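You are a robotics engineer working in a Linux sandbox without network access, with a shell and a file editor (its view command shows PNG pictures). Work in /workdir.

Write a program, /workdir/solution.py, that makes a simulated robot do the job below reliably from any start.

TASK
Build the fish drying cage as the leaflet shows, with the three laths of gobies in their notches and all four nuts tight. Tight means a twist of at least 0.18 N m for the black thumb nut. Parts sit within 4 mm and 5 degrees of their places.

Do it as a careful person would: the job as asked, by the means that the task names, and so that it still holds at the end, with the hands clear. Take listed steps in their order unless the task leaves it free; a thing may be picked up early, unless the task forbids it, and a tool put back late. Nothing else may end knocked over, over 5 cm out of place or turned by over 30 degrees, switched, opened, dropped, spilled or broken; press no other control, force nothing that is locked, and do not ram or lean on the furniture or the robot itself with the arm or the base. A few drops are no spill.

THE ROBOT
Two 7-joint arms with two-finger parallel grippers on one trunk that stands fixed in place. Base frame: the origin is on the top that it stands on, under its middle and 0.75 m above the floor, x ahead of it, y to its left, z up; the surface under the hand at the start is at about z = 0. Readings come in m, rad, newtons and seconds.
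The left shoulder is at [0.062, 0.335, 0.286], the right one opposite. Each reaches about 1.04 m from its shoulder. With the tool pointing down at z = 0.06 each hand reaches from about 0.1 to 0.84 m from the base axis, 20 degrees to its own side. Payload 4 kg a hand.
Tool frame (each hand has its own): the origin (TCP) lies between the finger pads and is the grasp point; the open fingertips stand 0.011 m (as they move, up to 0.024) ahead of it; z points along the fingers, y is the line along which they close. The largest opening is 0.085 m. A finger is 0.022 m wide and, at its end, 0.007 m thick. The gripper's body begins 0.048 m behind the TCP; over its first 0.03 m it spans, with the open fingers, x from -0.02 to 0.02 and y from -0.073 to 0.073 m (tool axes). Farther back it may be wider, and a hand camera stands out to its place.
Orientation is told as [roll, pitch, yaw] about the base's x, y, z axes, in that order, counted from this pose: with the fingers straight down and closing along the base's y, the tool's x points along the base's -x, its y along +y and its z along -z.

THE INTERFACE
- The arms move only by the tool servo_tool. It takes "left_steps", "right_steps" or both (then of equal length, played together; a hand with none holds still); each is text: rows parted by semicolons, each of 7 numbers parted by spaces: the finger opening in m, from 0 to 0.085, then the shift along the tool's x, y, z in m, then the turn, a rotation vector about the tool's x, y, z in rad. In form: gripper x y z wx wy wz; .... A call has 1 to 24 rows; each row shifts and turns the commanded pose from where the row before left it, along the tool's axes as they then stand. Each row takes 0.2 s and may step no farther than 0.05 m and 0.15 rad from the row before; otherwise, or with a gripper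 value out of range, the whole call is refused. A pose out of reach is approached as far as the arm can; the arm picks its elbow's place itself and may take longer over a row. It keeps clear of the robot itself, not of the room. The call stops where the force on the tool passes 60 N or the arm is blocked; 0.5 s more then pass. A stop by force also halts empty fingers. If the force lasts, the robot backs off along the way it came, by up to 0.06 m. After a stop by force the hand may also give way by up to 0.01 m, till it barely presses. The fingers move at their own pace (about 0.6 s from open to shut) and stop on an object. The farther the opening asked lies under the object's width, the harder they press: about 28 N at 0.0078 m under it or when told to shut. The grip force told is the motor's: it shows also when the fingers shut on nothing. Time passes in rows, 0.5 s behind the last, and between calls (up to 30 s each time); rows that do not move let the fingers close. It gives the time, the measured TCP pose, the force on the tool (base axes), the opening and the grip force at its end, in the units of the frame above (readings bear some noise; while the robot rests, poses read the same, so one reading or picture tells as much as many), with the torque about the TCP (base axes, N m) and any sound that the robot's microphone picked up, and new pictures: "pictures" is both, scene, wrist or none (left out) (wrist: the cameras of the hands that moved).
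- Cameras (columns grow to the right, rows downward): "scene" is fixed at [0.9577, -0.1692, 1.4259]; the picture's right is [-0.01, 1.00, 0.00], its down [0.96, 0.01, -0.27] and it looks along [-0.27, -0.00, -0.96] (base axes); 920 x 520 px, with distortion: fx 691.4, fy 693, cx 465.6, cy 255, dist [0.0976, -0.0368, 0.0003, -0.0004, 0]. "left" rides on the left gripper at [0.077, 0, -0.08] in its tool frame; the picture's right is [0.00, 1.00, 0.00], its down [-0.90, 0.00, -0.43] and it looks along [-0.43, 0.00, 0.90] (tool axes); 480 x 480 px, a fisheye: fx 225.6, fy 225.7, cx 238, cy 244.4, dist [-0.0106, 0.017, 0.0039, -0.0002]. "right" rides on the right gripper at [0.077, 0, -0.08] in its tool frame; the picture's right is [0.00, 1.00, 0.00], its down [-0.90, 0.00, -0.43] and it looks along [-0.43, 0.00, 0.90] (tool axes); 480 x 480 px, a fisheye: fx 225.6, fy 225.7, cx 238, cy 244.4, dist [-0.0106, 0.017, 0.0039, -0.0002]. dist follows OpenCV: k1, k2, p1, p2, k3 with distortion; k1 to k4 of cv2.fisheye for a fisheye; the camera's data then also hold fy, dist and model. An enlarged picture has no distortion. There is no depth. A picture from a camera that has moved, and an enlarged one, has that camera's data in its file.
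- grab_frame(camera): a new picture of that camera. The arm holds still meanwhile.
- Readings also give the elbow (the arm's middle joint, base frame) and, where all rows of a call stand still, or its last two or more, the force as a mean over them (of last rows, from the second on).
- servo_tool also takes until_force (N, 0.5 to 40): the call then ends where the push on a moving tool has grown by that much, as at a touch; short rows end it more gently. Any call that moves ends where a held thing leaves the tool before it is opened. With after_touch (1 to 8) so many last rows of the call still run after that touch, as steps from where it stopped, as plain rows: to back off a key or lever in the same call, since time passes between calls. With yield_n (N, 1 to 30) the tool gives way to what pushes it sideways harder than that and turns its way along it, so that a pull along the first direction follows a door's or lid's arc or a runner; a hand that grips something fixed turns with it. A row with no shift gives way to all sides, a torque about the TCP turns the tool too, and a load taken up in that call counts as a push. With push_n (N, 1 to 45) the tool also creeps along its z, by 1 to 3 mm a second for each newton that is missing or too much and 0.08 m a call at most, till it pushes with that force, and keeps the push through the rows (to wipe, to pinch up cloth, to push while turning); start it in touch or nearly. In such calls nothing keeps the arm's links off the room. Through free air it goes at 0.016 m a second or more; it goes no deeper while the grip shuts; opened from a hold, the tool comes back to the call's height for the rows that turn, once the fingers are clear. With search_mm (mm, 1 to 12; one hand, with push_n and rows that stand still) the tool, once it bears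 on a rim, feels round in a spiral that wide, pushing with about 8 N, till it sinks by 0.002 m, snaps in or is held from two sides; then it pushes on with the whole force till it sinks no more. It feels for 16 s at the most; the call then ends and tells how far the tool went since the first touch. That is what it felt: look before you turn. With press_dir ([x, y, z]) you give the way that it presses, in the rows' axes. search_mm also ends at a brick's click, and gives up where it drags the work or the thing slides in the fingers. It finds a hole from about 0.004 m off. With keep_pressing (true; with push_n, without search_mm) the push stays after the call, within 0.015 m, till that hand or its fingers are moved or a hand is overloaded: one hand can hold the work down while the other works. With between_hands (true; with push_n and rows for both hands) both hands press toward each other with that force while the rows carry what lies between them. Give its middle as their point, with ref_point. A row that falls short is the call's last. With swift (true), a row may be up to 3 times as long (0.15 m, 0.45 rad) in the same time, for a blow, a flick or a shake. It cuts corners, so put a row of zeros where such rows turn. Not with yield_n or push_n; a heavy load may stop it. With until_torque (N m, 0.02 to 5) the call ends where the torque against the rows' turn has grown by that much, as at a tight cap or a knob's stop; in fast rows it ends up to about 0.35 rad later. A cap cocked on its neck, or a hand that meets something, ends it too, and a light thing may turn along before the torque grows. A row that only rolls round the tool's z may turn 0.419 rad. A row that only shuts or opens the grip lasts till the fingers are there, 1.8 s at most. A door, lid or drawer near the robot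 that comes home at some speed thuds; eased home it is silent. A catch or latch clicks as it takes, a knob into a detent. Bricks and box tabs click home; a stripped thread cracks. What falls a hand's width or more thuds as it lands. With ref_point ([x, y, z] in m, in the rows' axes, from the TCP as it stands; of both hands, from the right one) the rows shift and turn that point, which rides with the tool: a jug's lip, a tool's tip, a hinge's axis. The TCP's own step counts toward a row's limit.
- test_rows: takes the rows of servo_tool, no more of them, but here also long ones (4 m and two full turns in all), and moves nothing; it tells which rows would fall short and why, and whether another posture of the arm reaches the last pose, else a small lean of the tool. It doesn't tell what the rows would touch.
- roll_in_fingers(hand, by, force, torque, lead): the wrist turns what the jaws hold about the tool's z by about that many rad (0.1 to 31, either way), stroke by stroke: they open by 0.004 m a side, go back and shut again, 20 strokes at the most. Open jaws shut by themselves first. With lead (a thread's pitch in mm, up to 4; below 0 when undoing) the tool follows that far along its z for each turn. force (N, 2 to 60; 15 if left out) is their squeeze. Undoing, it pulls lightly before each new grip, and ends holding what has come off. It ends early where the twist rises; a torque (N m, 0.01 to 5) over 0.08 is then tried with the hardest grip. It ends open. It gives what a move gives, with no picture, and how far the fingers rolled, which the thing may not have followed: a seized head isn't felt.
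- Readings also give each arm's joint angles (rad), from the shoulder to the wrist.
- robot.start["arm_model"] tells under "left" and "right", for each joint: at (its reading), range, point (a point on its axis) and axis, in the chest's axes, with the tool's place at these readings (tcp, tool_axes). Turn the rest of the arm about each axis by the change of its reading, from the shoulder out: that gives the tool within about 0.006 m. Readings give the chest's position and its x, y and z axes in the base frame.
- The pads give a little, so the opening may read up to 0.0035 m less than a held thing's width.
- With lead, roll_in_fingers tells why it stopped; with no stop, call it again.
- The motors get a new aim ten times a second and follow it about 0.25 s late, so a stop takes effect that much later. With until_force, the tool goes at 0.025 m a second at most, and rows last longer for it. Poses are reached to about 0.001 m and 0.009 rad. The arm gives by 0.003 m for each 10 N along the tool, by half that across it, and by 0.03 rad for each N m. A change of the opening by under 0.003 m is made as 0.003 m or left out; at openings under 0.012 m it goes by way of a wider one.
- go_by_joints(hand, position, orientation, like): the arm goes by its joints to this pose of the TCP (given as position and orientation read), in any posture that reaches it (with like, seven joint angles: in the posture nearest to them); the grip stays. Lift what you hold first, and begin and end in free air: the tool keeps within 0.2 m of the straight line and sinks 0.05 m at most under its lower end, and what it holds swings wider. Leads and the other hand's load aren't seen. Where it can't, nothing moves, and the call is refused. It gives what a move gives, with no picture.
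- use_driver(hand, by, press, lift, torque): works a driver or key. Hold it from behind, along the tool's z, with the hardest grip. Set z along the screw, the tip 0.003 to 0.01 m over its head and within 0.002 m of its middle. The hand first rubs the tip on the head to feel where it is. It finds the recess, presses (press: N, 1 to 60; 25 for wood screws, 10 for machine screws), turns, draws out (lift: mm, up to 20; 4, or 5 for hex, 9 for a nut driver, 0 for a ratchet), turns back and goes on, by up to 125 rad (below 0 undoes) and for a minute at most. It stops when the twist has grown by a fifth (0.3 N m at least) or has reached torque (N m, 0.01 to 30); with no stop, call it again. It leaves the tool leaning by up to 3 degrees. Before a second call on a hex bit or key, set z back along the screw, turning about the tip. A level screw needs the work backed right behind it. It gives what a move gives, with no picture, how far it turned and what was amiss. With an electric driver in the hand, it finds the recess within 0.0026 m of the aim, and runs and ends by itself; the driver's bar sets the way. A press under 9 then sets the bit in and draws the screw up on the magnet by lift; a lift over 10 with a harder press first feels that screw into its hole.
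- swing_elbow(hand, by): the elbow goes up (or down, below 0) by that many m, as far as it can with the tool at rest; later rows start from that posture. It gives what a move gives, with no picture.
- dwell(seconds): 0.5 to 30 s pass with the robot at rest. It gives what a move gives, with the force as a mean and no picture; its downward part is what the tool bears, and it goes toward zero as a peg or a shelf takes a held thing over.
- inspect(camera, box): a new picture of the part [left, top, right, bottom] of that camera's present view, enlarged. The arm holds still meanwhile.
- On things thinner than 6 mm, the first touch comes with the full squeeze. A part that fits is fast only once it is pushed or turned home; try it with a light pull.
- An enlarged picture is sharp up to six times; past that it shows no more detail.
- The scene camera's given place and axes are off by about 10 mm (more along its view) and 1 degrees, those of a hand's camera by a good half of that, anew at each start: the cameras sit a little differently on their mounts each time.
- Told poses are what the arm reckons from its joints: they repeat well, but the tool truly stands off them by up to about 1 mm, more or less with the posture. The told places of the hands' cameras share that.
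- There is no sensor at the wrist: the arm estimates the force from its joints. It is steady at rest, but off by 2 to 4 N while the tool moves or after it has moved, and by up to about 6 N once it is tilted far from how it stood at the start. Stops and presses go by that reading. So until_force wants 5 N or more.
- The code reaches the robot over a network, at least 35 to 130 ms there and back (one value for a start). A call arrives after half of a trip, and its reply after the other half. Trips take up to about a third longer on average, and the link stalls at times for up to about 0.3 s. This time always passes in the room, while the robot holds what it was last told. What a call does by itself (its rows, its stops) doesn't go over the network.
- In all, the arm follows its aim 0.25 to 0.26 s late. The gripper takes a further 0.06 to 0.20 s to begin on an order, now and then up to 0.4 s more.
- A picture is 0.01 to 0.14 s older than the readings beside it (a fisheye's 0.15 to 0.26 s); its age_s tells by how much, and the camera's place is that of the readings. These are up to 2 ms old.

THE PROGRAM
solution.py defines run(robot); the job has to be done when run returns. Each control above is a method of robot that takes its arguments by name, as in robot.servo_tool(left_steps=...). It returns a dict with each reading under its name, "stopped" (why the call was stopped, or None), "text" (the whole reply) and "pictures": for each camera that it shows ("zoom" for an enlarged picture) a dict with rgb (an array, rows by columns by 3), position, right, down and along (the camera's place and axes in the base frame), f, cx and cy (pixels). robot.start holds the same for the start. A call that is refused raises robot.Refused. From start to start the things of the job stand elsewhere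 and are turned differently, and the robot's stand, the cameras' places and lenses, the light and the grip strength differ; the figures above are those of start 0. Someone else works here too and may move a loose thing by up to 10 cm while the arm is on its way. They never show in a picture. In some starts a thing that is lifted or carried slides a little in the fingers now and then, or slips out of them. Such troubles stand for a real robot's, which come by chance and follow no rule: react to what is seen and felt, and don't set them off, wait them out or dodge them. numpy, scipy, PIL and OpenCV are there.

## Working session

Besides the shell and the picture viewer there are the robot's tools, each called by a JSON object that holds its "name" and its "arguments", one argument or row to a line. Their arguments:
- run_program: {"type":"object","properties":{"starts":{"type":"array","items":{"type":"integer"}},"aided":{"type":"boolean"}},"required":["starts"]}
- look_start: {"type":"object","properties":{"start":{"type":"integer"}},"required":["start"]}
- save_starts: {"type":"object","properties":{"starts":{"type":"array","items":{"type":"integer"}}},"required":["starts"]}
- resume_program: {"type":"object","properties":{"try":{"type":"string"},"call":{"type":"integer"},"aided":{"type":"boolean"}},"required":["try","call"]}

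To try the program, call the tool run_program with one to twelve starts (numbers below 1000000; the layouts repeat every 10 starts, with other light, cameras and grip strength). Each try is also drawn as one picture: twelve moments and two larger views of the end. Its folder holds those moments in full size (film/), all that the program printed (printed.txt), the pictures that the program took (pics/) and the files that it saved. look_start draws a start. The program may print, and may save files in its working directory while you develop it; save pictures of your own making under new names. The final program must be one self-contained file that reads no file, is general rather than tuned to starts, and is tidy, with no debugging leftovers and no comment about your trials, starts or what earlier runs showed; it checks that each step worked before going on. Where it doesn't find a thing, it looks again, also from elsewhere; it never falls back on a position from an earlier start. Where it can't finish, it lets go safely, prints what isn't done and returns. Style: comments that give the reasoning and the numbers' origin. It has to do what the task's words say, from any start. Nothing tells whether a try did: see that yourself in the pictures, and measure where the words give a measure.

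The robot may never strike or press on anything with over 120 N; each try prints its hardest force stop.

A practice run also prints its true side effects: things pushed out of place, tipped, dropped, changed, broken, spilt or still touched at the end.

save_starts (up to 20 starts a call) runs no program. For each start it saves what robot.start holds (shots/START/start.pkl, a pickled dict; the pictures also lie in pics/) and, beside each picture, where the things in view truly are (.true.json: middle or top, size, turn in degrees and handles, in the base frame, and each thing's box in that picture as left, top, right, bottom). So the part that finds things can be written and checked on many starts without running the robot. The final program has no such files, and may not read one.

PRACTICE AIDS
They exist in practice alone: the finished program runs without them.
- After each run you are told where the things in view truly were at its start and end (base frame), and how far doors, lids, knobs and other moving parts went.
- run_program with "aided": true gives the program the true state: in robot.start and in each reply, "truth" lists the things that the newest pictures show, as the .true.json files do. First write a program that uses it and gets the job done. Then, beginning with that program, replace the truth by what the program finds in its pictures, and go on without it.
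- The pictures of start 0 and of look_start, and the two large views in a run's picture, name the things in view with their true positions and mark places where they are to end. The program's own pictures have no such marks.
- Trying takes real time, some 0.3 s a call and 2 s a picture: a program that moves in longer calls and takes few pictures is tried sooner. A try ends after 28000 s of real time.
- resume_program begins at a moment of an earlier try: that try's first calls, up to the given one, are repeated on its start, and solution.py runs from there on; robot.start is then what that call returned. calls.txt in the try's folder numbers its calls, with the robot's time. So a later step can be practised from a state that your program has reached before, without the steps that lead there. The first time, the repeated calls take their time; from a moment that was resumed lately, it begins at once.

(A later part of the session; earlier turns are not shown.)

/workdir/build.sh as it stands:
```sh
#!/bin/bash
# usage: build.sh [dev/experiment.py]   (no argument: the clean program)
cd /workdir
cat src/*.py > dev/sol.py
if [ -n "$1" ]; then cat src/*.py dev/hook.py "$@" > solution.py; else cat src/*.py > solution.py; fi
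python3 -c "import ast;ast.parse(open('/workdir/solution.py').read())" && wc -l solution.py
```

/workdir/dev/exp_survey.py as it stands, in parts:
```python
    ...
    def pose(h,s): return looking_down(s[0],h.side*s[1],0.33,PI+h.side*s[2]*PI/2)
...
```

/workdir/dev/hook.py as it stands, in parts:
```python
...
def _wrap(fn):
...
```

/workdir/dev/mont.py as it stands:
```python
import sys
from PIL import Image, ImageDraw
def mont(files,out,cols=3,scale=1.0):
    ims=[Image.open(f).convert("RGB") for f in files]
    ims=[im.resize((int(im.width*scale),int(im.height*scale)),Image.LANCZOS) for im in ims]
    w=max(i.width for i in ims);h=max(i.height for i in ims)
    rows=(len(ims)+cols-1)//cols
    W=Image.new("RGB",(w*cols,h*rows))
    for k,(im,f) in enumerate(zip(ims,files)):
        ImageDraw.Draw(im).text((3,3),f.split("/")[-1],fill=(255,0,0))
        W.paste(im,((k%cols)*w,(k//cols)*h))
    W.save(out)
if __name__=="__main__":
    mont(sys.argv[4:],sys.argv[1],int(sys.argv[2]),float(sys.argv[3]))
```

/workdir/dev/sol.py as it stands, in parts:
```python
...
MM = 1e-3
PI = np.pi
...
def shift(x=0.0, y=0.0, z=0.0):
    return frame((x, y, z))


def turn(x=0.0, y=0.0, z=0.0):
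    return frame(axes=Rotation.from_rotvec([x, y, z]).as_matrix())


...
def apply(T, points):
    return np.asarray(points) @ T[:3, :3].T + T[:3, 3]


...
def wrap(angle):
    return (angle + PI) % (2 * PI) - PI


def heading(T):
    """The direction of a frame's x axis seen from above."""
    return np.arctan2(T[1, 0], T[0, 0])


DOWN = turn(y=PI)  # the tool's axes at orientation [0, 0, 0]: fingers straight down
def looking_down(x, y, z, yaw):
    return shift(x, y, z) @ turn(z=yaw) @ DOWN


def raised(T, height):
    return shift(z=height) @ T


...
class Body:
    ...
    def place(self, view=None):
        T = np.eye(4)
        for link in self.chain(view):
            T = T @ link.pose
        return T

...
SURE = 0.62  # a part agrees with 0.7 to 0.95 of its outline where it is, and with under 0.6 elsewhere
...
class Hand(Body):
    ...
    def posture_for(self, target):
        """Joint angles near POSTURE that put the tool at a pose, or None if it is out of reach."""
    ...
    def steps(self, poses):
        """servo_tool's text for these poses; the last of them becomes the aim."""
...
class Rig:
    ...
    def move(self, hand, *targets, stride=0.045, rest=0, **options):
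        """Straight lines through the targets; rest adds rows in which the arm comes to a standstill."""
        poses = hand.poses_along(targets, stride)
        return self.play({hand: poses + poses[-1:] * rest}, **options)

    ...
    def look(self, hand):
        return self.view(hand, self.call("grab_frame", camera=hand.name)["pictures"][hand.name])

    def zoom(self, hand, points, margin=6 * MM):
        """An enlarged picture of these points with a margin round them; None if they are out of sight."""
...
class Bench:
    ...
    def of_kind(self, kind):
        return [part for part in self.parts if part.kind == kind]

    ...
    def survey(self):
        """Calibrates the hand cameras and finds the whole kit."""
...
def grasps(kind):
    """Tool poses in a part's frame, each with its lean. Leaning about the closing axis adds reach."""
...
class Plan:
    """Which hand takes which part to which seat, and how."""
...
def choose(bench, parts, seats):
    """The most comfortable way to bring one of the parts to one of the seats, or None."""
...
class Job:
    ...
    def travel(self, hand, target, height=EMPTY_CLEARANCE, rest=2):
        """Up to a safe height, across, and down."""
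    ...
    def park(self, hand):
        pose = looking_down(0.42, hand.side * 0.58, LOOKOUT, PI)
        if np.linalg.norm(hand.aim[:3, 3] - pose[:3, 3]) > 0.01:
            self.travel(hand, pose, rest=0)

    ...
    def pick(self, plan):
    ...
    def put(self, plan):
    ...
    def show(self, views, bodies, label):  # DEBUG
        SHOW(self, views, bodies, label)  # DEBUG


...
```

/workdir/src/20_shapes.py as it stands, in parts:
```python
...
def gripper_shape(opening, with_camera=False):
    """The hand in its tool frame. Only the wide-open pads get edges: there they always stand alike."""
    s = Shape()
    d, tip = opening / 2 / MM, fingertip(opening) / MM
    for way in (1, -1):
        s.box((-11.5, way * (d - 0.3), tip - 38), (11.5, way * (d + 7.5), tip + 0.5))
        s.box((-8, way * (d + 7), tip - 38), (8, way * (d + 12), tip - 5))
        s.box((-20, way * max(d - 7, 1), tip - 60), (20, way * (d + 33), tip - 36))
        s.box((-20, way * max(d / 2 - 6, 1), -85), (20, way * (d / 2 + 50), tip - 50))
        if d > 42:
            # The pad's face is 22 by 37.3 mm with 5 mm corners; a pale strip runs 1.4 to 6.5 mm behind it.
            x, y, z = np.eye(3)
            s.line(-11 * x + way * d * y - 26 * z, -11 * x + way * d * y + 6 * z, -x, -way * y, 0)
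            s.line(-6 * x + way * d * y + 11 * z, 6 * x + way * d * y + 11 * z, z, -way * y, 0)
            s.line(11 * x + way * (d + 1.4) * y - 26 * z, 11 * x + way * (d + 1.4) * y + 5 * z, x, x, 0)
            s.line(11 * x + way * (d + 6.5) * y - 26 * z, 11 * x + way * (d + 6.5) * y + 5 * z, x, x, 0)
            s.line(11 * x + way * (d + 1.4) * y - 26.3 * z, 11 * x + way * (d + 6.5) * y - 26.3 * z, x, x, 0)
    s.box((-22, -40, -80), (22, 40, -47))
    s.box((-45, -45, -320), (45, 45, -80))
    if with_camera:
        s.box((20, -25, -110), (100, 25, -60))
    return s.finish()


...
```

```bash
cd /workdir; awk '/pick short panel/{f=1} f' runs/011_start0/notes.txt | grep -v "^      " | grep -v "^   call.*touch" | sed 's/stopped in row \([0-9]*\) ([a-z]* hand): the force on the tool changed by as much as was asked; the commanded pose now lies on the row.s line, as far along as the tool got/TOUCH\1/' | cut -c1-330
```

```text
#145 pick short panel right share 0.93 moved [ 0.5 -0.5  0.1 -3.6 -1.6 -2.7] [ 569.9 -445.     8.2]
   off [-0.5 -1.3 -0.8  1.3  8.5 -2.2] [ 0.9  0.1 -0.4]
   opening 6.0 25.6 [ 0.5 -0.4 -0.1] [13. 33. 19.]
#155 hover share 0.90 pads [ 0.3  0.   0.8  0.  -7.6  0. ] -> [ 0.4 -0.   0.8  0.4 -6.3  2.7] seat [ 0.1  0.1 -0.   0.  -0.   2. ] [-0.5  0.2 -0.7]
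   miss [-1.8 -1.  -0.3  0.4  0.8 -5.3]
   miss [ 0.2  0.1 -0.6  0.6  0.6  3.2]
#161    peck None share 0.90 slid [-0.2  0.1  1.   2.3  5.1 -1.1] at [ -0.5  -0.  -10.2  -1.3   5.6   4.5] [0.  0.4 0. ] [-1.  6. 20.]
   down None [ 0.2 -0.3 -1. ]
   home None [-0.5 -0.3 -1.  -1.8  7.   5.2] [-1.  -0.1  2.7]
#169    placed share 0.97 [-1.1 -0.3  0.1  0.8 -0.6 -3.5]
== state 169 t 226.4
#173 pick short panel right share 0.96 moved [ 0.5 -0.6  0.2 -5.3 -1.9 -6.6] [ 644.9 -445.1    7.8]
   off [-1.  -1.6 -0.9 -2.6  5.5  2.6] [-0.4 -0.2 -0.6]
   opening 6.0 26.3 [-1.3 -0.6  0.3] [13.  9. 21.]
#183 hover share 0.93 pads [ 0.5  0.   0.9  0.  -6.4  0. ] -> [  0.6  -0.2   0.4  -3.5 -11.    6.7] seat [-0.   0.1  0.  -0.   0.   0.5] [ 0.4 -0.2 -0.3]
   miss [-0.2 -0.4  0.5  4.3 -8.7 -9.2]
   miss [-0.2 -0.9  0.3  4.2  0.  -0.7]
   miss [-0.3 -0.9  0.2  4.2 -0.1 -0.7]
   miss [-0.4  0.5  0.2  4.6  0.1 -0.3]
#193    peck None share 0.94 slid [-0.   0.2  0.5  9.6  9.6 -1.7] at [-2.4  0.4 -8.3  0.5 12.4  0.2] [-1.7  0.3 -1.2] [17.  9. 10.]
   down None [-0.9  2.6 -0.4]
   home TOUCH7 [-3.7  0.6 -0.3 -2.3 16.9 -0.2] [-0.9  0.3 -0.3]
#201    placed share 0.96 [-0.7  0.3  0.2  0.7 -0.3  1.5]
== state 201 t 262.2
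#204 pick long panel right share 0.94 moved [ 0.6  1.3  0.4 68.1 -0.6 -1.1] [ 493.4 -464.8    8.3]
   off [ 0.1 -0.5 -0.2 -2.   0.9 -8.1] [-1.  -0.2 -0.2]
   opening 6.0 26.3 [-0.7 -0.1 -0.9] [13. -1. 13.]
#214 hover share 0.97 pads [-0.5  0.   0.6  0.   0.3  0. ] -> [ 0.2 -0.3  3.3  1.9 -0.3  3. ] seat [ 0.3  0.4 -0.   0.   0.   6.4] [-0.5 -1.4 -1.1]
   miss [ 0.4 -2.  -2.3 -4.8 -4.7 -7. ]
   miss [ 0.1  0.2 -0.6 -5.3 -4.5  1.3]
   miss [ 0.2  0.6 -0.4  4.  -4.7  1.4]
   miss [ 0.2 -0.4 -0.7  3.9 -4.7  1.2]
#223    peck None share 0.93 slid [ 0.   0.   1.3  0.1 14.9 -0.2] at [-1.8 -0.5 -9.9  3.5 10.2  1.4] [ 1.1 -0.2 -0.8] [13. 13. 12.]
   down None [ 0.3  0.1 -1.3]
   home None [-2.  -0.2 -1.2  4.2 11.8  1.3] [-0.5 -1.2  2.9]
#230    placed share 0.96 [-0.1  0.1 -0.1 -2.3  0.2 -0.2]
== state 230 t 299.4
#234 pick long panel right share 0.91 moved [ 0.8 -5.1 -0.8 41.9  0.1 -2.9] [ 424.5 -464.9    7.2]
   off [ 1.  -1.1 -0.4 -6.2 -2.1 -6.6] [-1.3 -0.2  1.2]
   opening 6.0 26.7 [-2.3 -0.3  1.5] [16. 44. -1.]
#244 hover share 0.87 pads [-1.6  0.   0.5  0.   4.4  0. ] -> [-1.1 -0.2  1.7  2.4 23.   1.6] seat [ 0.2  0.4 -0.   0.  -0.  -1.2] [-0.9 -0.3  0.3]
   miss [-2.5 -1.7 -0.8 -5.6 18.5  3.3]
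   miss [-0.1  0.3 -0.9  3.3  1.   3.4]
#249    peck None share 0.88 slid [-0.  -0.1 -0.6 -0.8 -7.5  0.7] at [ 0.   0.2 -8.8  4.1 -0.7  2.8] [-0.4  0.7 -0.9] [38. -1. 22.]
   down None [-0.7  1.  -0.6]
   home None [ 1.4  0.3 -1.1  4.6 -2.4  1.2] [-0.1  1.2  1.9]
#256    placed share 0.97 [ 1.7  0.5  0.1 -2.3  0.5 -2.3]
== state 256 t 336.5
#260 pick lath left share 0.97 moved [-0.4 -0.6  0.1  0.4  0.3 -4.2] [585.4 109.6 115.3]
   off [-0.8 -0.3 -0.4 -4.  -1.5 -5.1] [ 0.1 -2.   0.4]
   opening 8.0 27.6 [ 0.6 -1.9  0.1] [32. 12. 16.]
#269 hover share 0.97 pads [0.6 0.  0.7 0.  0.8 0. ] -> [  1.3   0.2   3.3  -0.4 -29.1   1.2] seat [ 0.1 -0.3  0.   0.  -0.   3.6] [ 0.3 -1.6  0.1]
   miss [ -1.2   0.   -1.5   3.9 -32.6  -4.1]
   miss [-0.1 -0.1 -1.1  2.2  2.1 -5.4]
   miss [-0.2 -0.  -1.3  2.3  2.4  3.5]
   miss [0.  0.1 0.4 2.5 2.4 3.7]
#278    peck None share 0.98 slid [ -0.4  -0.1   1.3  -0.1 -22.4  -1.6] at [  1.1  -0.   -9.    2.4 -20.2   5.3] [-0.5 -2.7  0.3] [ 47. -11.  20.]
   down None [-0.5 -2.7  0.3]
   home TOUCH6 [  1.2   0.6   1.7   3.3 -24.2   2.8] [-0.2 -2.   1.5]
#284    placed share 0.98 [  0.5   0.9  -0.1  -0.2   0.2 -14.3]
== state 284 t 369.4
#288 pick lath right share 0.98 moved [-0.8 -0.3 -0.1  0.   0.2 -3.4] [630.4 109.  114.2]
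   off [ 0.1 -2.3 -0.6  1.4  1.3 -9.9] [-0.3 -0.5 -0.7]
   opening 8.0 27.7 [0.1 0.6 2. ] [ 7. -1. 11.]
#298 hover share 0.98 pads [ 0.   0.   1.7  0.  -3.1  0. ] -> [-0.3  0.1  3.8 -0.6  0.9  2.4] seat [ 0.2  0.1  0.   0.  -0.   0.8] [ 0.4 -1.1 -0.7]
   miss [-0.3 -0.7 -1.6  1.  -2.2  1. ]
   miss [-0.8  0.2  0.5  1.2 -2.3  1. ]
   miss [ 0.2  0.3 -0.   0.9 -2.3  0.7]
#305    peck None share 0.97 slid [-0.1  0.1  1.3 -0.   4.4 -0.7] at [ 0.6  0.3 -8.8  0.7 -6.8  1.7] [-0.5 -0.8 -1.4] [15.  2.  8.]
   down None [-0.5 -0.8 -1.4]
   home None [ 0.3 -0.  -3.   0.8 -7.5  0.3] [ 0.4 -0.8 -1. ]
#311    placed share 1.00 [  0.1   0.5   0.1  -0.   -0.  -10. ]
== state 311 t 404.6
#315 pick lath left share 1.00 moved [-0.1  0.3  0.2  0.  -0.4 -2.5] [675.5 109.8 113.6]
   off [-1.6  0.1 -1.6  5.4 -5.4  2.2] [-0.2 -1.1  0.4]
   opening 8.0 27.8 [-0.3 -1.3  0.3] [25. -6. 10.]
#324 hover share 0.99 pads [1.7 0.  1.5 0.  5.5 0. ] -> [ 1.4 -0.2  2.9 -0.1  9.1  1.4] seat [-0.5 -0.3  0.   0.   0.   3.9] [-0.4 -2.  -0.7]
   miss [-0.  -0.6 -1.7 -3.6 12.  -7.9]
   miss [ 0.6  0.1  0.1 -2.8 -2.   6.1]
   miss [-0.8 -0.1 -0.  -2.6 -1.8 -2.6]
   miss [-0.1 -0.1  0.6 -2.2 -2.2 -3.2]
#333    peck None share 1.00 slid [-0.2 -0.1  1.2 -0.1  4.8  1.1] at [-0.2 -0.2 -8.9 -2.5  2.6 -4. ] [ 0.2 -1.2 -1.4] [ 27. -11.  28.]
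   down None [ 0.2 -1.2 -1.4]
   home None [ 0.7 -0.3 -2.2 -2.5  3.2 -3.2] [ 0.6 -2.  -0.9]
#339    placed share 1.00 [ -0.1   0.3   0.    0.    0.1 -10.1]
== state 339 t 437.3
#345 pick roof right share 0.95 moved [-0.9 -1.1  0.5 -5.1 -3.2 -2.6] [460.7 108.9   8.9]
   off [-0.7 -2.5 -0.7  6.1 -0.5 -5.3] [ 0.5 -1.1 -0.8]
   opening 16.0 27.7 [ 0.2 -0.5  0.8] [-2.  7.  0.]
#355 hover share 0.96 pads [ 0.8  0.   0.7  0.  -0.6  0. ] -> [ 0.6 -0.5  0.6 -2.5 -0.7  0.4] seat [0. 0. 0. 0. 0. 0.] [-0.4 -1.2 -2.4]
   miss [-0.8  2.2  0.8 -2.7  2.4  3.5]
   miss [ 0.2  0.3  1.  -2.   2.5  3.9]
#361    peck None share 0.96 slid [-0.  -0.   0.1 -0.3  1.2  0. ] at [ 0.4 -0.3 -7.6 -2.6  1.1  3.5] [ 0.3 -0.4 -2.6] [10.  8.  9.]
   down None [-0.1 -0.3 -3. ]
   home TOUCH6 [ 0.  -0.3  1.1 -4.1  0.3  4. ] [ 0.3 -0.7 -2.7]
#369    placed share 0.95 [ 0.2 -0.9  0.7 -5.2  0.5  4.8]
== state 369 t 470.5
#372 pick nut right share 0.68 moved [-0.1 -0.7 -0.4 -0.2  0.7  0. ] [ 669.7 -281.     8.6]
   off [-0.2 -1.1  0.1  1.7 -3.9 -1.7] [-0.1 -0.6 -0.2]
   opening 28.0 27.2 [ 0.  -0.6 -0.2] [21.  0.  8.]
#381 hover share 0.72 pads [ 0.1  0.  -0.6  0.   3.3  0. ] -> [ 2.  -0.  -2.5  0.8 11.3 -0. ] seat [ 0.3  0.1  0.  -0.   0.  -0.1] [ 0.8 -1.4 -1.1]
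   miss [ 1.7  0.8  1.9  2.3 -8.4  1.4]
   miss [ 0.5 -0.5 -0.2  2.1  0.4  1.3]
#386    peck TOUCH10 share 0.78 slid [-0.4 -0.2 -0.   0.  20.  -0. ] at [  0.7   0.4  -5.8   1.6 -19.    0.8] [ 0.2 -0.1  1.1] [ 4.  7. 21.]
   call 387 roll_in_fingers STOP None | t: 552.8 / fingers rolled: 15.359 / strokes: 6
   roll [ 407.7 -276.5  200.8] [-0.3 -0.6 -0.2]
   call 388 roll_in_fingers STOP None | t: 624.4 / fingers rolled: 15.708 / strokes: 6
   roll [ 406.8 -276.4  198.6] [ 0.  -0.3  0.1]
   call 389 roll_in_fingers STOP the twist at the wrist rose to the torque asked for | t: 675.0 / fingers rolled: 6.946 / strokes: 5 / stopped: the twist at the wrist rose to the torque asked for
   roll [ 407.3 -276.4  196.8] [-0.9 -0.5  0. ]
#394    placed share 0.83 [-3.3 -1.6 -0.9 -0.   0.4 -0. ]
== state 394 t 678.4
#397 pick nut right share 0.73 moved [-0.4 -0.4 -0.2 -0.1  0.9 -0. ] [ 669.7 -210.9    8.4]
   off [-0.3  0.1 -0.7  3.  -0.8 -1.5] [-1.2 -0.2  0.3]
   opening 28.0 27.7 [-1.2 -0.3  0.2] [  6. -15.   8.]
#406 hover share 0.68 pads [ 0.2  0.   0.7  0.  -0.8  0. ] -> [ -3.4   0.4   5.   -1.1 -13.9  -0. ] seat [-1.2 -0.2  0.   0.  -0.   0. ] [-0.6 -0.4  0.9]
   miss [-2.4 -0.2 -3.7  1.2 13.6  1.1]
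   miss [-0.3  0.1  0.3  1.6 -3.3  0.9]
#411    peck TOUCH9 share 0.80 slid [ -1.9   0.3   2.8  -0.6 -39.7  -0. ] at [-3.1 -0.3 -6.3  0.6 36.9  1.4] [-0.3 -0.6  0.9] [8. 4. 5.]
   call 412 roll_in_fingers STOP the grip shut on nothing | t: 720.0 / heard: thud / fingers rolled: 3.491 / strokes: 2 / stopped: the grip shut on nothing
   roll [ 539.7 -276.9  211.2] [-0.4  0.   0.3]
#417    placed share 0.16 [-0.6  0.2  0.1 -0.  -0.1  0. ]
== state 417 t 723.6
#420 pick nut right share 0.76 moved [-1.5 -0.6 -1.1  0.   0.2 -0. ] [ 668.3 -141.     6.9]
   off [-0.4 -0.1  0.2 -1.4  1.2  1.3] [ 0.1 -0.9  0.3]
   opening 28.0 27.8 [ 0.1 -0.9  0.3] [19.  2. 15.]
#429 hover share 0.82 pads [ 0.3  0.  -0.3  0.  -2.3  0. ] -> [ -3.4   0.4   4.   -0.9 -23.4  -0. ] seat [-0.7  0.1  0.  -0.  -0.   0.2] [-1.5 -0.5 -0.7]
   miss [-3.8 -0.1 -3.5 -0.6 22.8 -1.9]
   miss [-0.2 -0.1  0.4  0.3 -2.  -2. ]
#434    peck None share 0.84 slid [ -0.6   0.1   1.6  -0.9 -38.6  -0. ] at [-1.2 -0.4 -6.9 -0.8 36.2 -1.9] [-1.6  0.8  3.4] [-13.  -4.  13.]
   call 435 roll_in_fingers STOP None | t: 806.5 / fingers rolled: 16.232 / strokes: 6
   roll [536.  -76.2 201.4] [ 0.3  0.1 -0.5]
   call 436 roll_in_fingers STOP None | t: 877.6 / fingers rolled: 15.708 / strokes: 6
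   roll [536.6 -75.9 198.8] [-0.9 -0.8  0.4]
   call 437 roll_in_fingers STOP the twist at the wrist rose to the torque asked for | t: 930.8 / fingers rolled: 8.831 / strokes: 5 / stopped: the twist at the wrist rose to the torque asked for
   roll [536.4 -75.6 197.1] [-0.8 -0.9 -1.7]
#442    placed share 0.83 [ 3.1  0.3 -0.9 -0.3 -0.4 -0. ]
== state 442 t 934.2
#446 pick nut right share 0.63 moved [-0.5 -1.4 -0.4 -0.5  0.5  0. ] [669.6 -71.7   7.4]
   off [ 0.1  0.1 -0.4  1.1 -4.9 -1.7] [-1.6 -0.4  0.3]
   opening 26.8 27.9 [-1.6 -0.4  0.3] [ 15. -23.  16.]
#455 hover share 0.80 pads [0.2 0.  0.3 0.  2.3 0. ] -> [ -4.2   0.6   5.3  -0.2 -35.6  -0. ] seat [ 0.6 -0.  -0.   0.   0.   0. ] [-1.1 -0.9 -0.3]
   miss [ -4.3  -4.2  -3.9 -28.7  27.9   0.8]
   miss [ 0.1 -0.3  0.3 -1.8  1.6  1. ]
#460    peck None share 0.82 slid [ -1.1   0.1   1.7  -0.4 -10.1  -0. ] at [-0.7 -1.5 -7.3 -9.7  8.6  1.1] [-2.3 -0.9  4.4] [ -7. -24.  17.]
   call 461 roll_in_fingers STOP None | t: 1026.0 / fingers rolled: 16.581 / strokes: 6
   roll [406.7 -76.2 202.6] [-0.8 -0.3 -0.6]
   call 462 roll_in_fingers STOP None | t: 1086.6 / fingers rolled: 12.566 / strokes: 5
   roll [406.2 -76.  200. ] [-1.7  0.6  0.2]
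   call 463 roll_in_fingers STOP the twist at the wrist rose to the torque asked for | t: 1155.3 / fingers rolled: 11.868 / strokes: 6 / stopped: the twist at the wrist rose to the torque asked for
   roll [405.5 -75.8 197.3] [-1.3  0.2 -0.8]
#468    placed share 0.77 [ 0.9  2.3 -0.8  0.1 -0.5 -0. ]
```

```bash
cd /workdir/runs; python3 ../dev/mont.py /tmp/a.png 1 0.9 011_start0/v0397_pick.jpg 011_start0/v0406_hover.jpg 011_start0/v0442_placed.jpg; python3 ../dev/mont.py /tmp/b.png 1 0.9 011_start2/v02*pick.jpg 011_start0/v0214_hover.jpg; tail -3 011_start2/notes.txt | cut -c1-200; tail -2 011_start3/notes.txt | cut -c1-200
```

```text
#212    placed share 0.97 [-0.3 -0.3 -0.4 -0.1 -0.8 -8.4]
== state 212 t 283.6
#215 pick long panel right share 0.58 moved [-1.8 -5.3 -0.1 37.7  1.5 -9.2] [ 425.5 -268.1    6.5]
== state 390 t 509.2
#393 pick nut right share 0.60 moved [-3.  -0.5 -0.6 -0.1  0.6  0. ] [ 667.2 -279.8    7.8]
```

View /tmp/a.png

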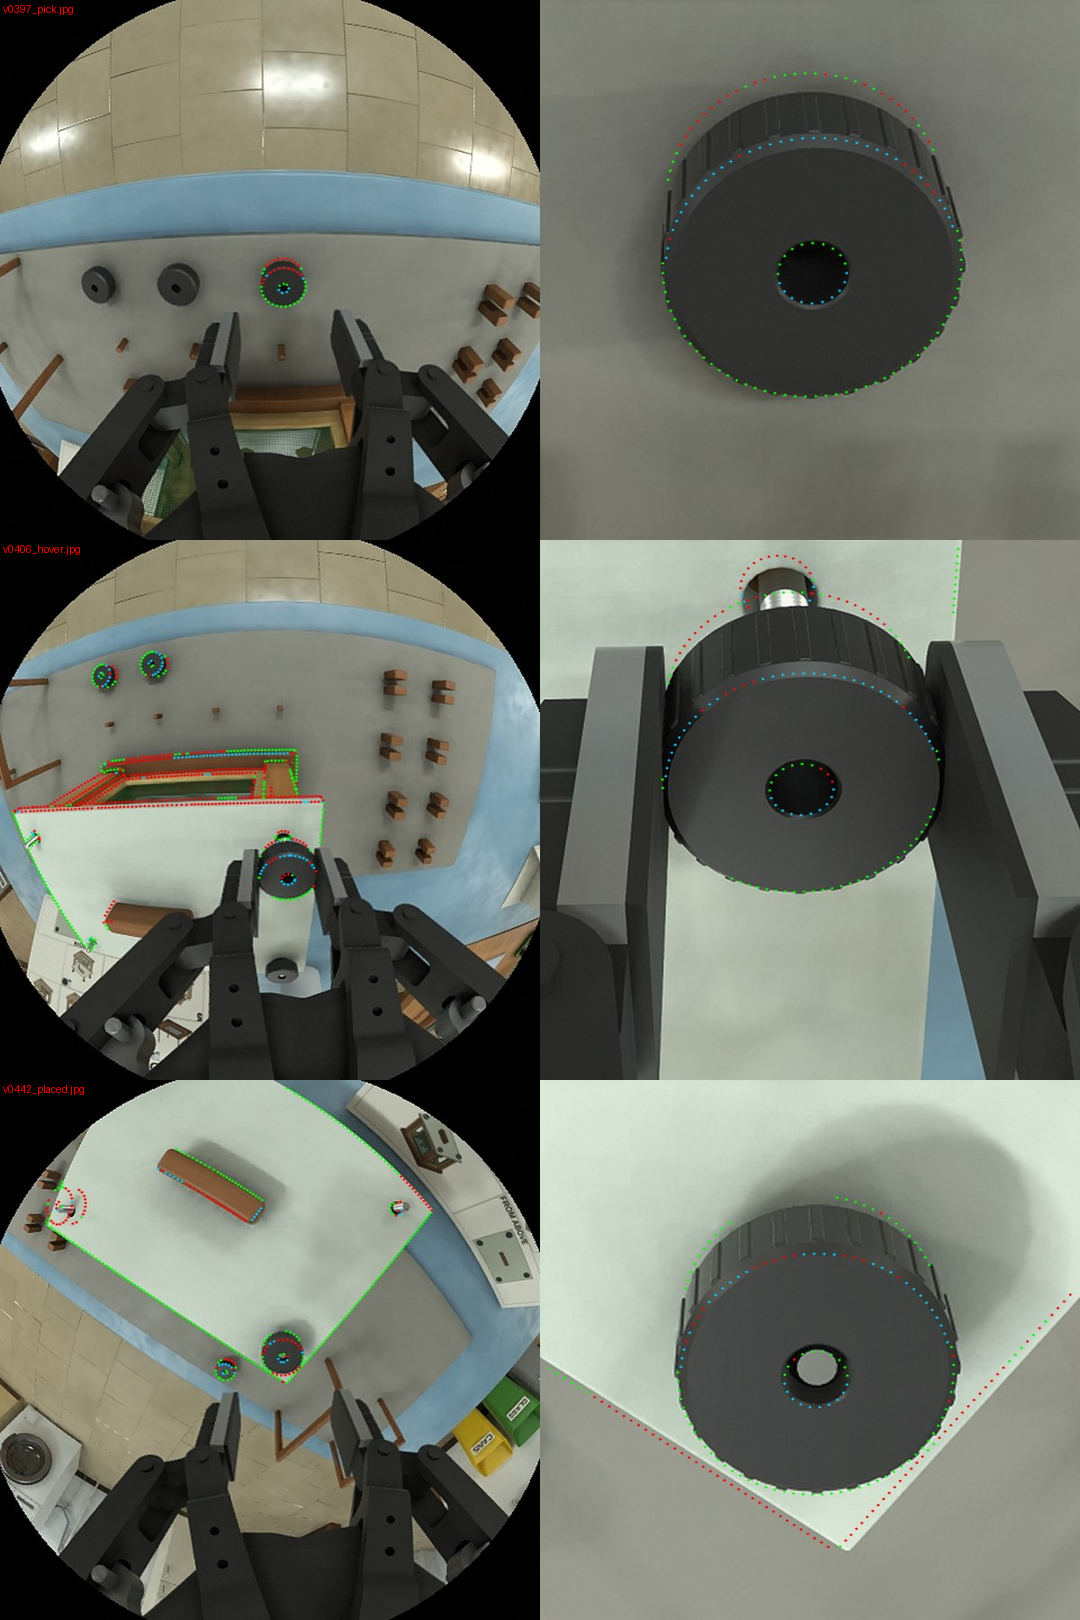

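View /tmp/b.png

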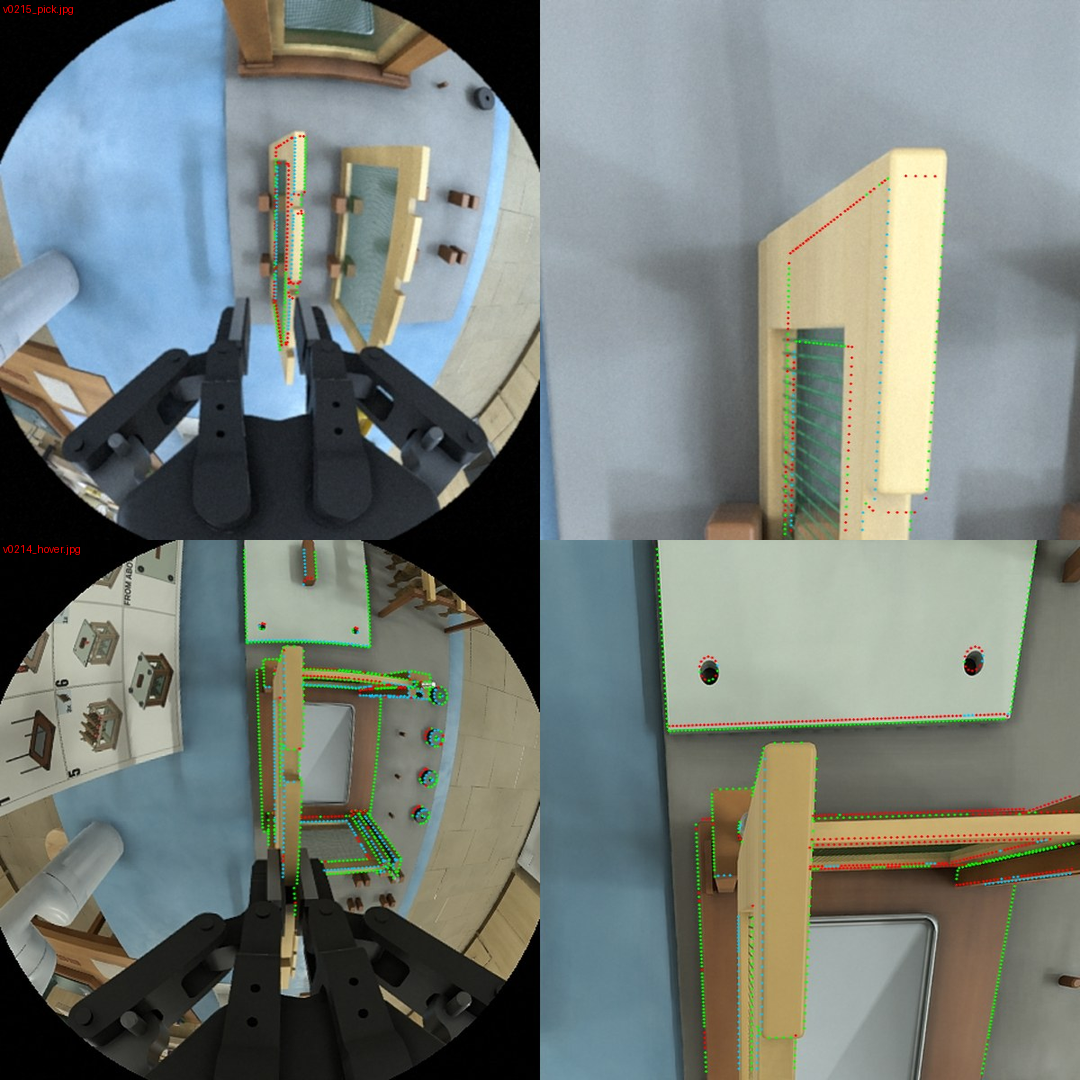

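```bash
cd /workdir && cat > dev/exp_nut.py <<'EOF'
def _x(robot):
    global SURE
    job = Job(robot); rig, b = job.rig, job.bench
    b.survey(); SURE = 0.3
    L, R = rig.hands
    nut = min(b.of_kind("nut"), key=lambda p: p.pose[1, 3])
    g = min((g for g, _ in grasps("nut")), key=lambda g: abs(wrap(heading(nut.pose @ g))))
    plan = Plan(R, nut, g, None, None)
    job.park(L); job.pick(plan)
    job.travel(R, looking_down(0.5, -0.12, 0.36, PI / 2))
    rig.zoom(R, apply(nut.place(), (0, 0, .008)), 20 * MM)
    for z, tilt in ((0.30, 1.3), (0.22, 1.5)):
        T = shift(0.5, 0.0, z) @ turn(x=-tilt) @ turn(z=PI / 2) @ DOWN
        print(L.posture_for(T))
        print(rig.move(L, shift(y=0.15) @ raised(T, 0.33 - z), T, rest=3))
        rig.look(L); v = rig.zoom(L, apply(nut.place(), (0, 0, .008)), 20 * MM)
        job.show([v], [nut], "side")
        if z == 0.30: rig.move(R, raised(R.aim, 0.06), rest=3); rig.look(R); rig.look(L); job.show([rig.zoom(L, apply(nut.place(), (0, 0, .008)), 20 * MM)], [nut], "side")
        break
run = _wrap(_x)
EOF
./build.sh dev/exp_nut.py
```

```text
1254 solution.py
```

{"name": "run_program", "arguments": {
  "starts": [0],
  "aided": true
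}}

```text
start 0: the program ran to its end; ended at 62 s after 26 calls; force stops 0; side effects: cage post1 is still touched; picture: runs/012_start0/film.png
truly, at the start (base frame, m): grooved post middle [0.608, -0.28, 0.076], turned 90.0 degrees; grooved post middle [0.608, -0.21, 0.076], turned 180.0 degrees; grooved post middle [0.608, -0.14, 0.076], turned 90.0 degrees; grooved post middle [0.608, -0.07, 0.076], turned 180.0 degrees; long gauze panel middle [0.423, -0.465, 0.074], turned 90.0 degrees; long gauze panel middle [0.498, -0.465, 0.074], turned 90.0 degrees; short gauze panel middle [0.572, -0.445, 0.075], turned 90.0 degrees; short gauze panel middle [0.647, -0.445, 0.075], turned 90.0 degrees; lath of gobies middle [0.675, 0.11, 0.07], turned 180.0 degrees; lath of gobies middle [0.63, 0.11, 0.07], turned 180.0 degrees; lath of gobies middle [0.585, 0.11, 0.07], turned 180.0 degrees; cage roof middle [0.46, 0.11, 0.025], turned 90.0 degrees; black thumb nut middle [0.67, -0.28, 0.016], turned 90.0 degrees; black thumb nut middle [0.67, -0.21, 0.016], turned 90.0 degrees; black thumb nut middle [0.67, -0.14, 0.016], turned 90.0 degrees; black thumb nut middle [0.67, -0.07, 0.016], turned 90.0 degrees
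truly, at the end (base frame, m): grooved post middle [0.608, -0.28, 0.075], turned 90.0 degrees; grooved post middle [0.608, -0.21, 0.076], turned 180.0 degrees; grooved post middle [0.608, -0.14, 0.076], turned 90.0 degrees; grooved post middle [0.608, -0.07, 0.076], turned 180.0 degrees; long gauze panel middle [0.423, -0.465, 0.074], turned 90.0 degrees; long gauze panel middle [0.498, -0.465, 0.074], turned 90.0 degrees; short gauze panel middle [0.572, -0.445, 0.075], turned 90.0 degrees; short gauze panel middle [0.647, -0.445, 0.075], turned 90.0 degrees; lath of gobies middle [0.675, 0.11, 0.07], turned 180.0 degrees; lath of gobies middle [0.63, 0.11, 0.07], turned 180.0 degrees; lath of gobies middle [0.585, 0.11, 0.07], turned 180.0 degrees; cage roof middle [0.46, 0.11, 0.025], turned 90.0 degrees; black thumb nut middle [0.67, -0.28, 0.016], turned 90.0 degrees; black thumb nut middle [0.67, -0.21, 0.016], turned 90.0 degrees; black thumb nut middle [0.67, -0.14, 0.016], turned 90.0 degrees; black thumb nut middle [0.67, -0.07, 0.016], turned 90.0 degrees
Traceback (most recent call last):
  File "solution.py", line 1201, in run
    try: fn(L)
         ~~^^^
  File "solution.py", line 1243, in _x
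    job.park(L); job.pick(plan)
                 ~~~~~~~~^^^^^^
  File "solution.py", line 1043, in pick
    raise Trouble(f"the fingers met something on the way to the {part.kind}: {stopped}")
<run_path>.Trouble: the fingers met something on the way to the nut: stopped in row 5 (right hand): the force on the tool changed by as much as was asked; the commanded pose now lies on the row's line, as far along as the tool got

real s 73 cpu 19 {'servo_tool': 30, 'go_by_joints': 11, 'grab_frame': 10, 'inspect': 4} calls 27
```

```bash
cd /workdir && sed -i 's/s.box((-45, -45, -320), (45, 45, -80))/s.box((-55, -55, -320), (55, 55, -80))/' src/20_shapes.py && python3 - <<'EOF'
p='/workdir/dev/exp_nut.py'
s=open(p).read()
s=s.replace("    job.park(L); job.pick(plan)","""    job.park(L)
    for k in range(2):
        p = choose(b, [sorted(b.of_kind("post"), key=lambda p: -p.pose[0, 3] * 100 + p.pose[1, 3] * 10)[0] if 0 else min([q for q in b.of_kind("post") if q.pose[0, 3] > .58], key=lambda q: q.pose[1, 3])], [s for s in job.steps[0] if not s.part]); job.pick(p); job.put(p)
    job.pick(plan)""")
open(p,'w').write(s)
EOF
./build.sh dev/exp_nut.py
```

```text
1257 solution.py
```

{"name": "run_program", "arguments": {
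  "starts": [0],
  "aided": true
}}

```text
start 0: the program ran to its end; ended at 145 s after 96 calls; force stops 0; side effects: cage nut1 is still touched; picture: runs/013_start0/film.png
truly, at the start (base frame, m): grooved post middle [0.608, -0.28, 0.076], turned 90.0 degrees; grooved post middle [0.608, -0.21, 0.076], turned 180.0 degrees; grooved post middle [0.608, -0.14, 0.076], turned 90.0 degrees; grooved post middle [0.608, -0.07, 0.076], turned 180.0 degrees; long gauze panel middle [0.423, -0.465, 0.074], turned 90.0 degrees; long gauze panel middle [0.498, -0.465, 0.074], turned 90.0 degrees; short gauze panel middle [0.572, -0.445, 0.075], turned 90.0 degrees; short gauze panel middle [0.647, -0.445, 0.075], turned 90.0 degrees; lath of gobies middle [0.675, 0.11, 0.07], turned 180.0 degrees; lath of gobies middle [0.63, 0.11, 0.07], turned 180.0 degrees; lath of gobies middle [0.585, 0.11, 0.07], turned 180.0 degrees; cage roof middle [0.46, 0.11, 0.025], turned 90.0 degrees; black thumb nut middle [0.67, -0.28, 0.016], turned 90.0 degrees; black thumb nut middle [0.67, -0.21, 0.016], turned 90.0 degrees; black thumb nut middle [0.67, -0.14, 0.016], turned 90.0 degrees; black thumb nut middle [0.67, -0.07, 0.016], turned 90.0 degrees
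truly, at the end (base frame, m): grooved post middle [0.538, -0.275, 0.096], turned 90.0 degrees; grooved post middle [0.538, -0.075, 0.096], turned -180.0 degrees; grooved post middle [0.608, -0.14, 0.076], turned 90.0 degrees; grooved post middle [0.608, -0.07, 0.076], turned 180.0 degrees; long gauze panel middle [0.424, -0.465, 0.074], turned 90.0 degrees; long gauze panel middle [0.499, -0.465, 0.074], turned 90.0 degrees; short gauze panel middle [0.572, -0.445, 0.075], turned 90.0 degrees; short gauze panel middle [0.647, -0.445, 0.075], turned 90.0 degrees; lath of gobies middle [0.675, 0.11, 0.07], turned 180.0 degrees; lath of gobies middle [0.63, 0.11, 0.07], turned 180.0 degrees; lath of gobies middle [0.585, 0.11, 0.07], turned 180.0 degrees; cage roof middle [0.46, 0.11, 0.025], turned 90.0 degrees; black thumb nut middle [0.499, -0.119, 0.4], turned 0.0 degrees; black thumb nut middle [0.67, -0.21, 0.016], turned 90.0 degrees; black thumb nut middle [0.67, -0.14, 0.016], turned 90.0 degrees; black thumb nut middle [0.67, -0.07, 0.016], turned 90.0 degrees
[-0.2  0.7 -0.5  1.8 -1.3  1.1  2.4]
None
real s 178 cpu 26 {'servo_tool': 109, 'go_by_joints': 9, 'grab_frame': 21, 'inspect': 14} calls 97
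```

```bash
cd /workdir/runs/013_start0; ls pics | tail -12 | tr '\n' ' '; python3 ../../dev/mont.py /tmp/a.png 3 1.2 $(ls pics/*.png | tail -6)
```

```text
102_zoom.json 102_zoom.png 106_left.json 106_left.png 107_zoom.json 107_zoom.png 109_right.json 109_right.png 110_left.json 110_left.png 111_zoom.json 111_zoom.png 
```

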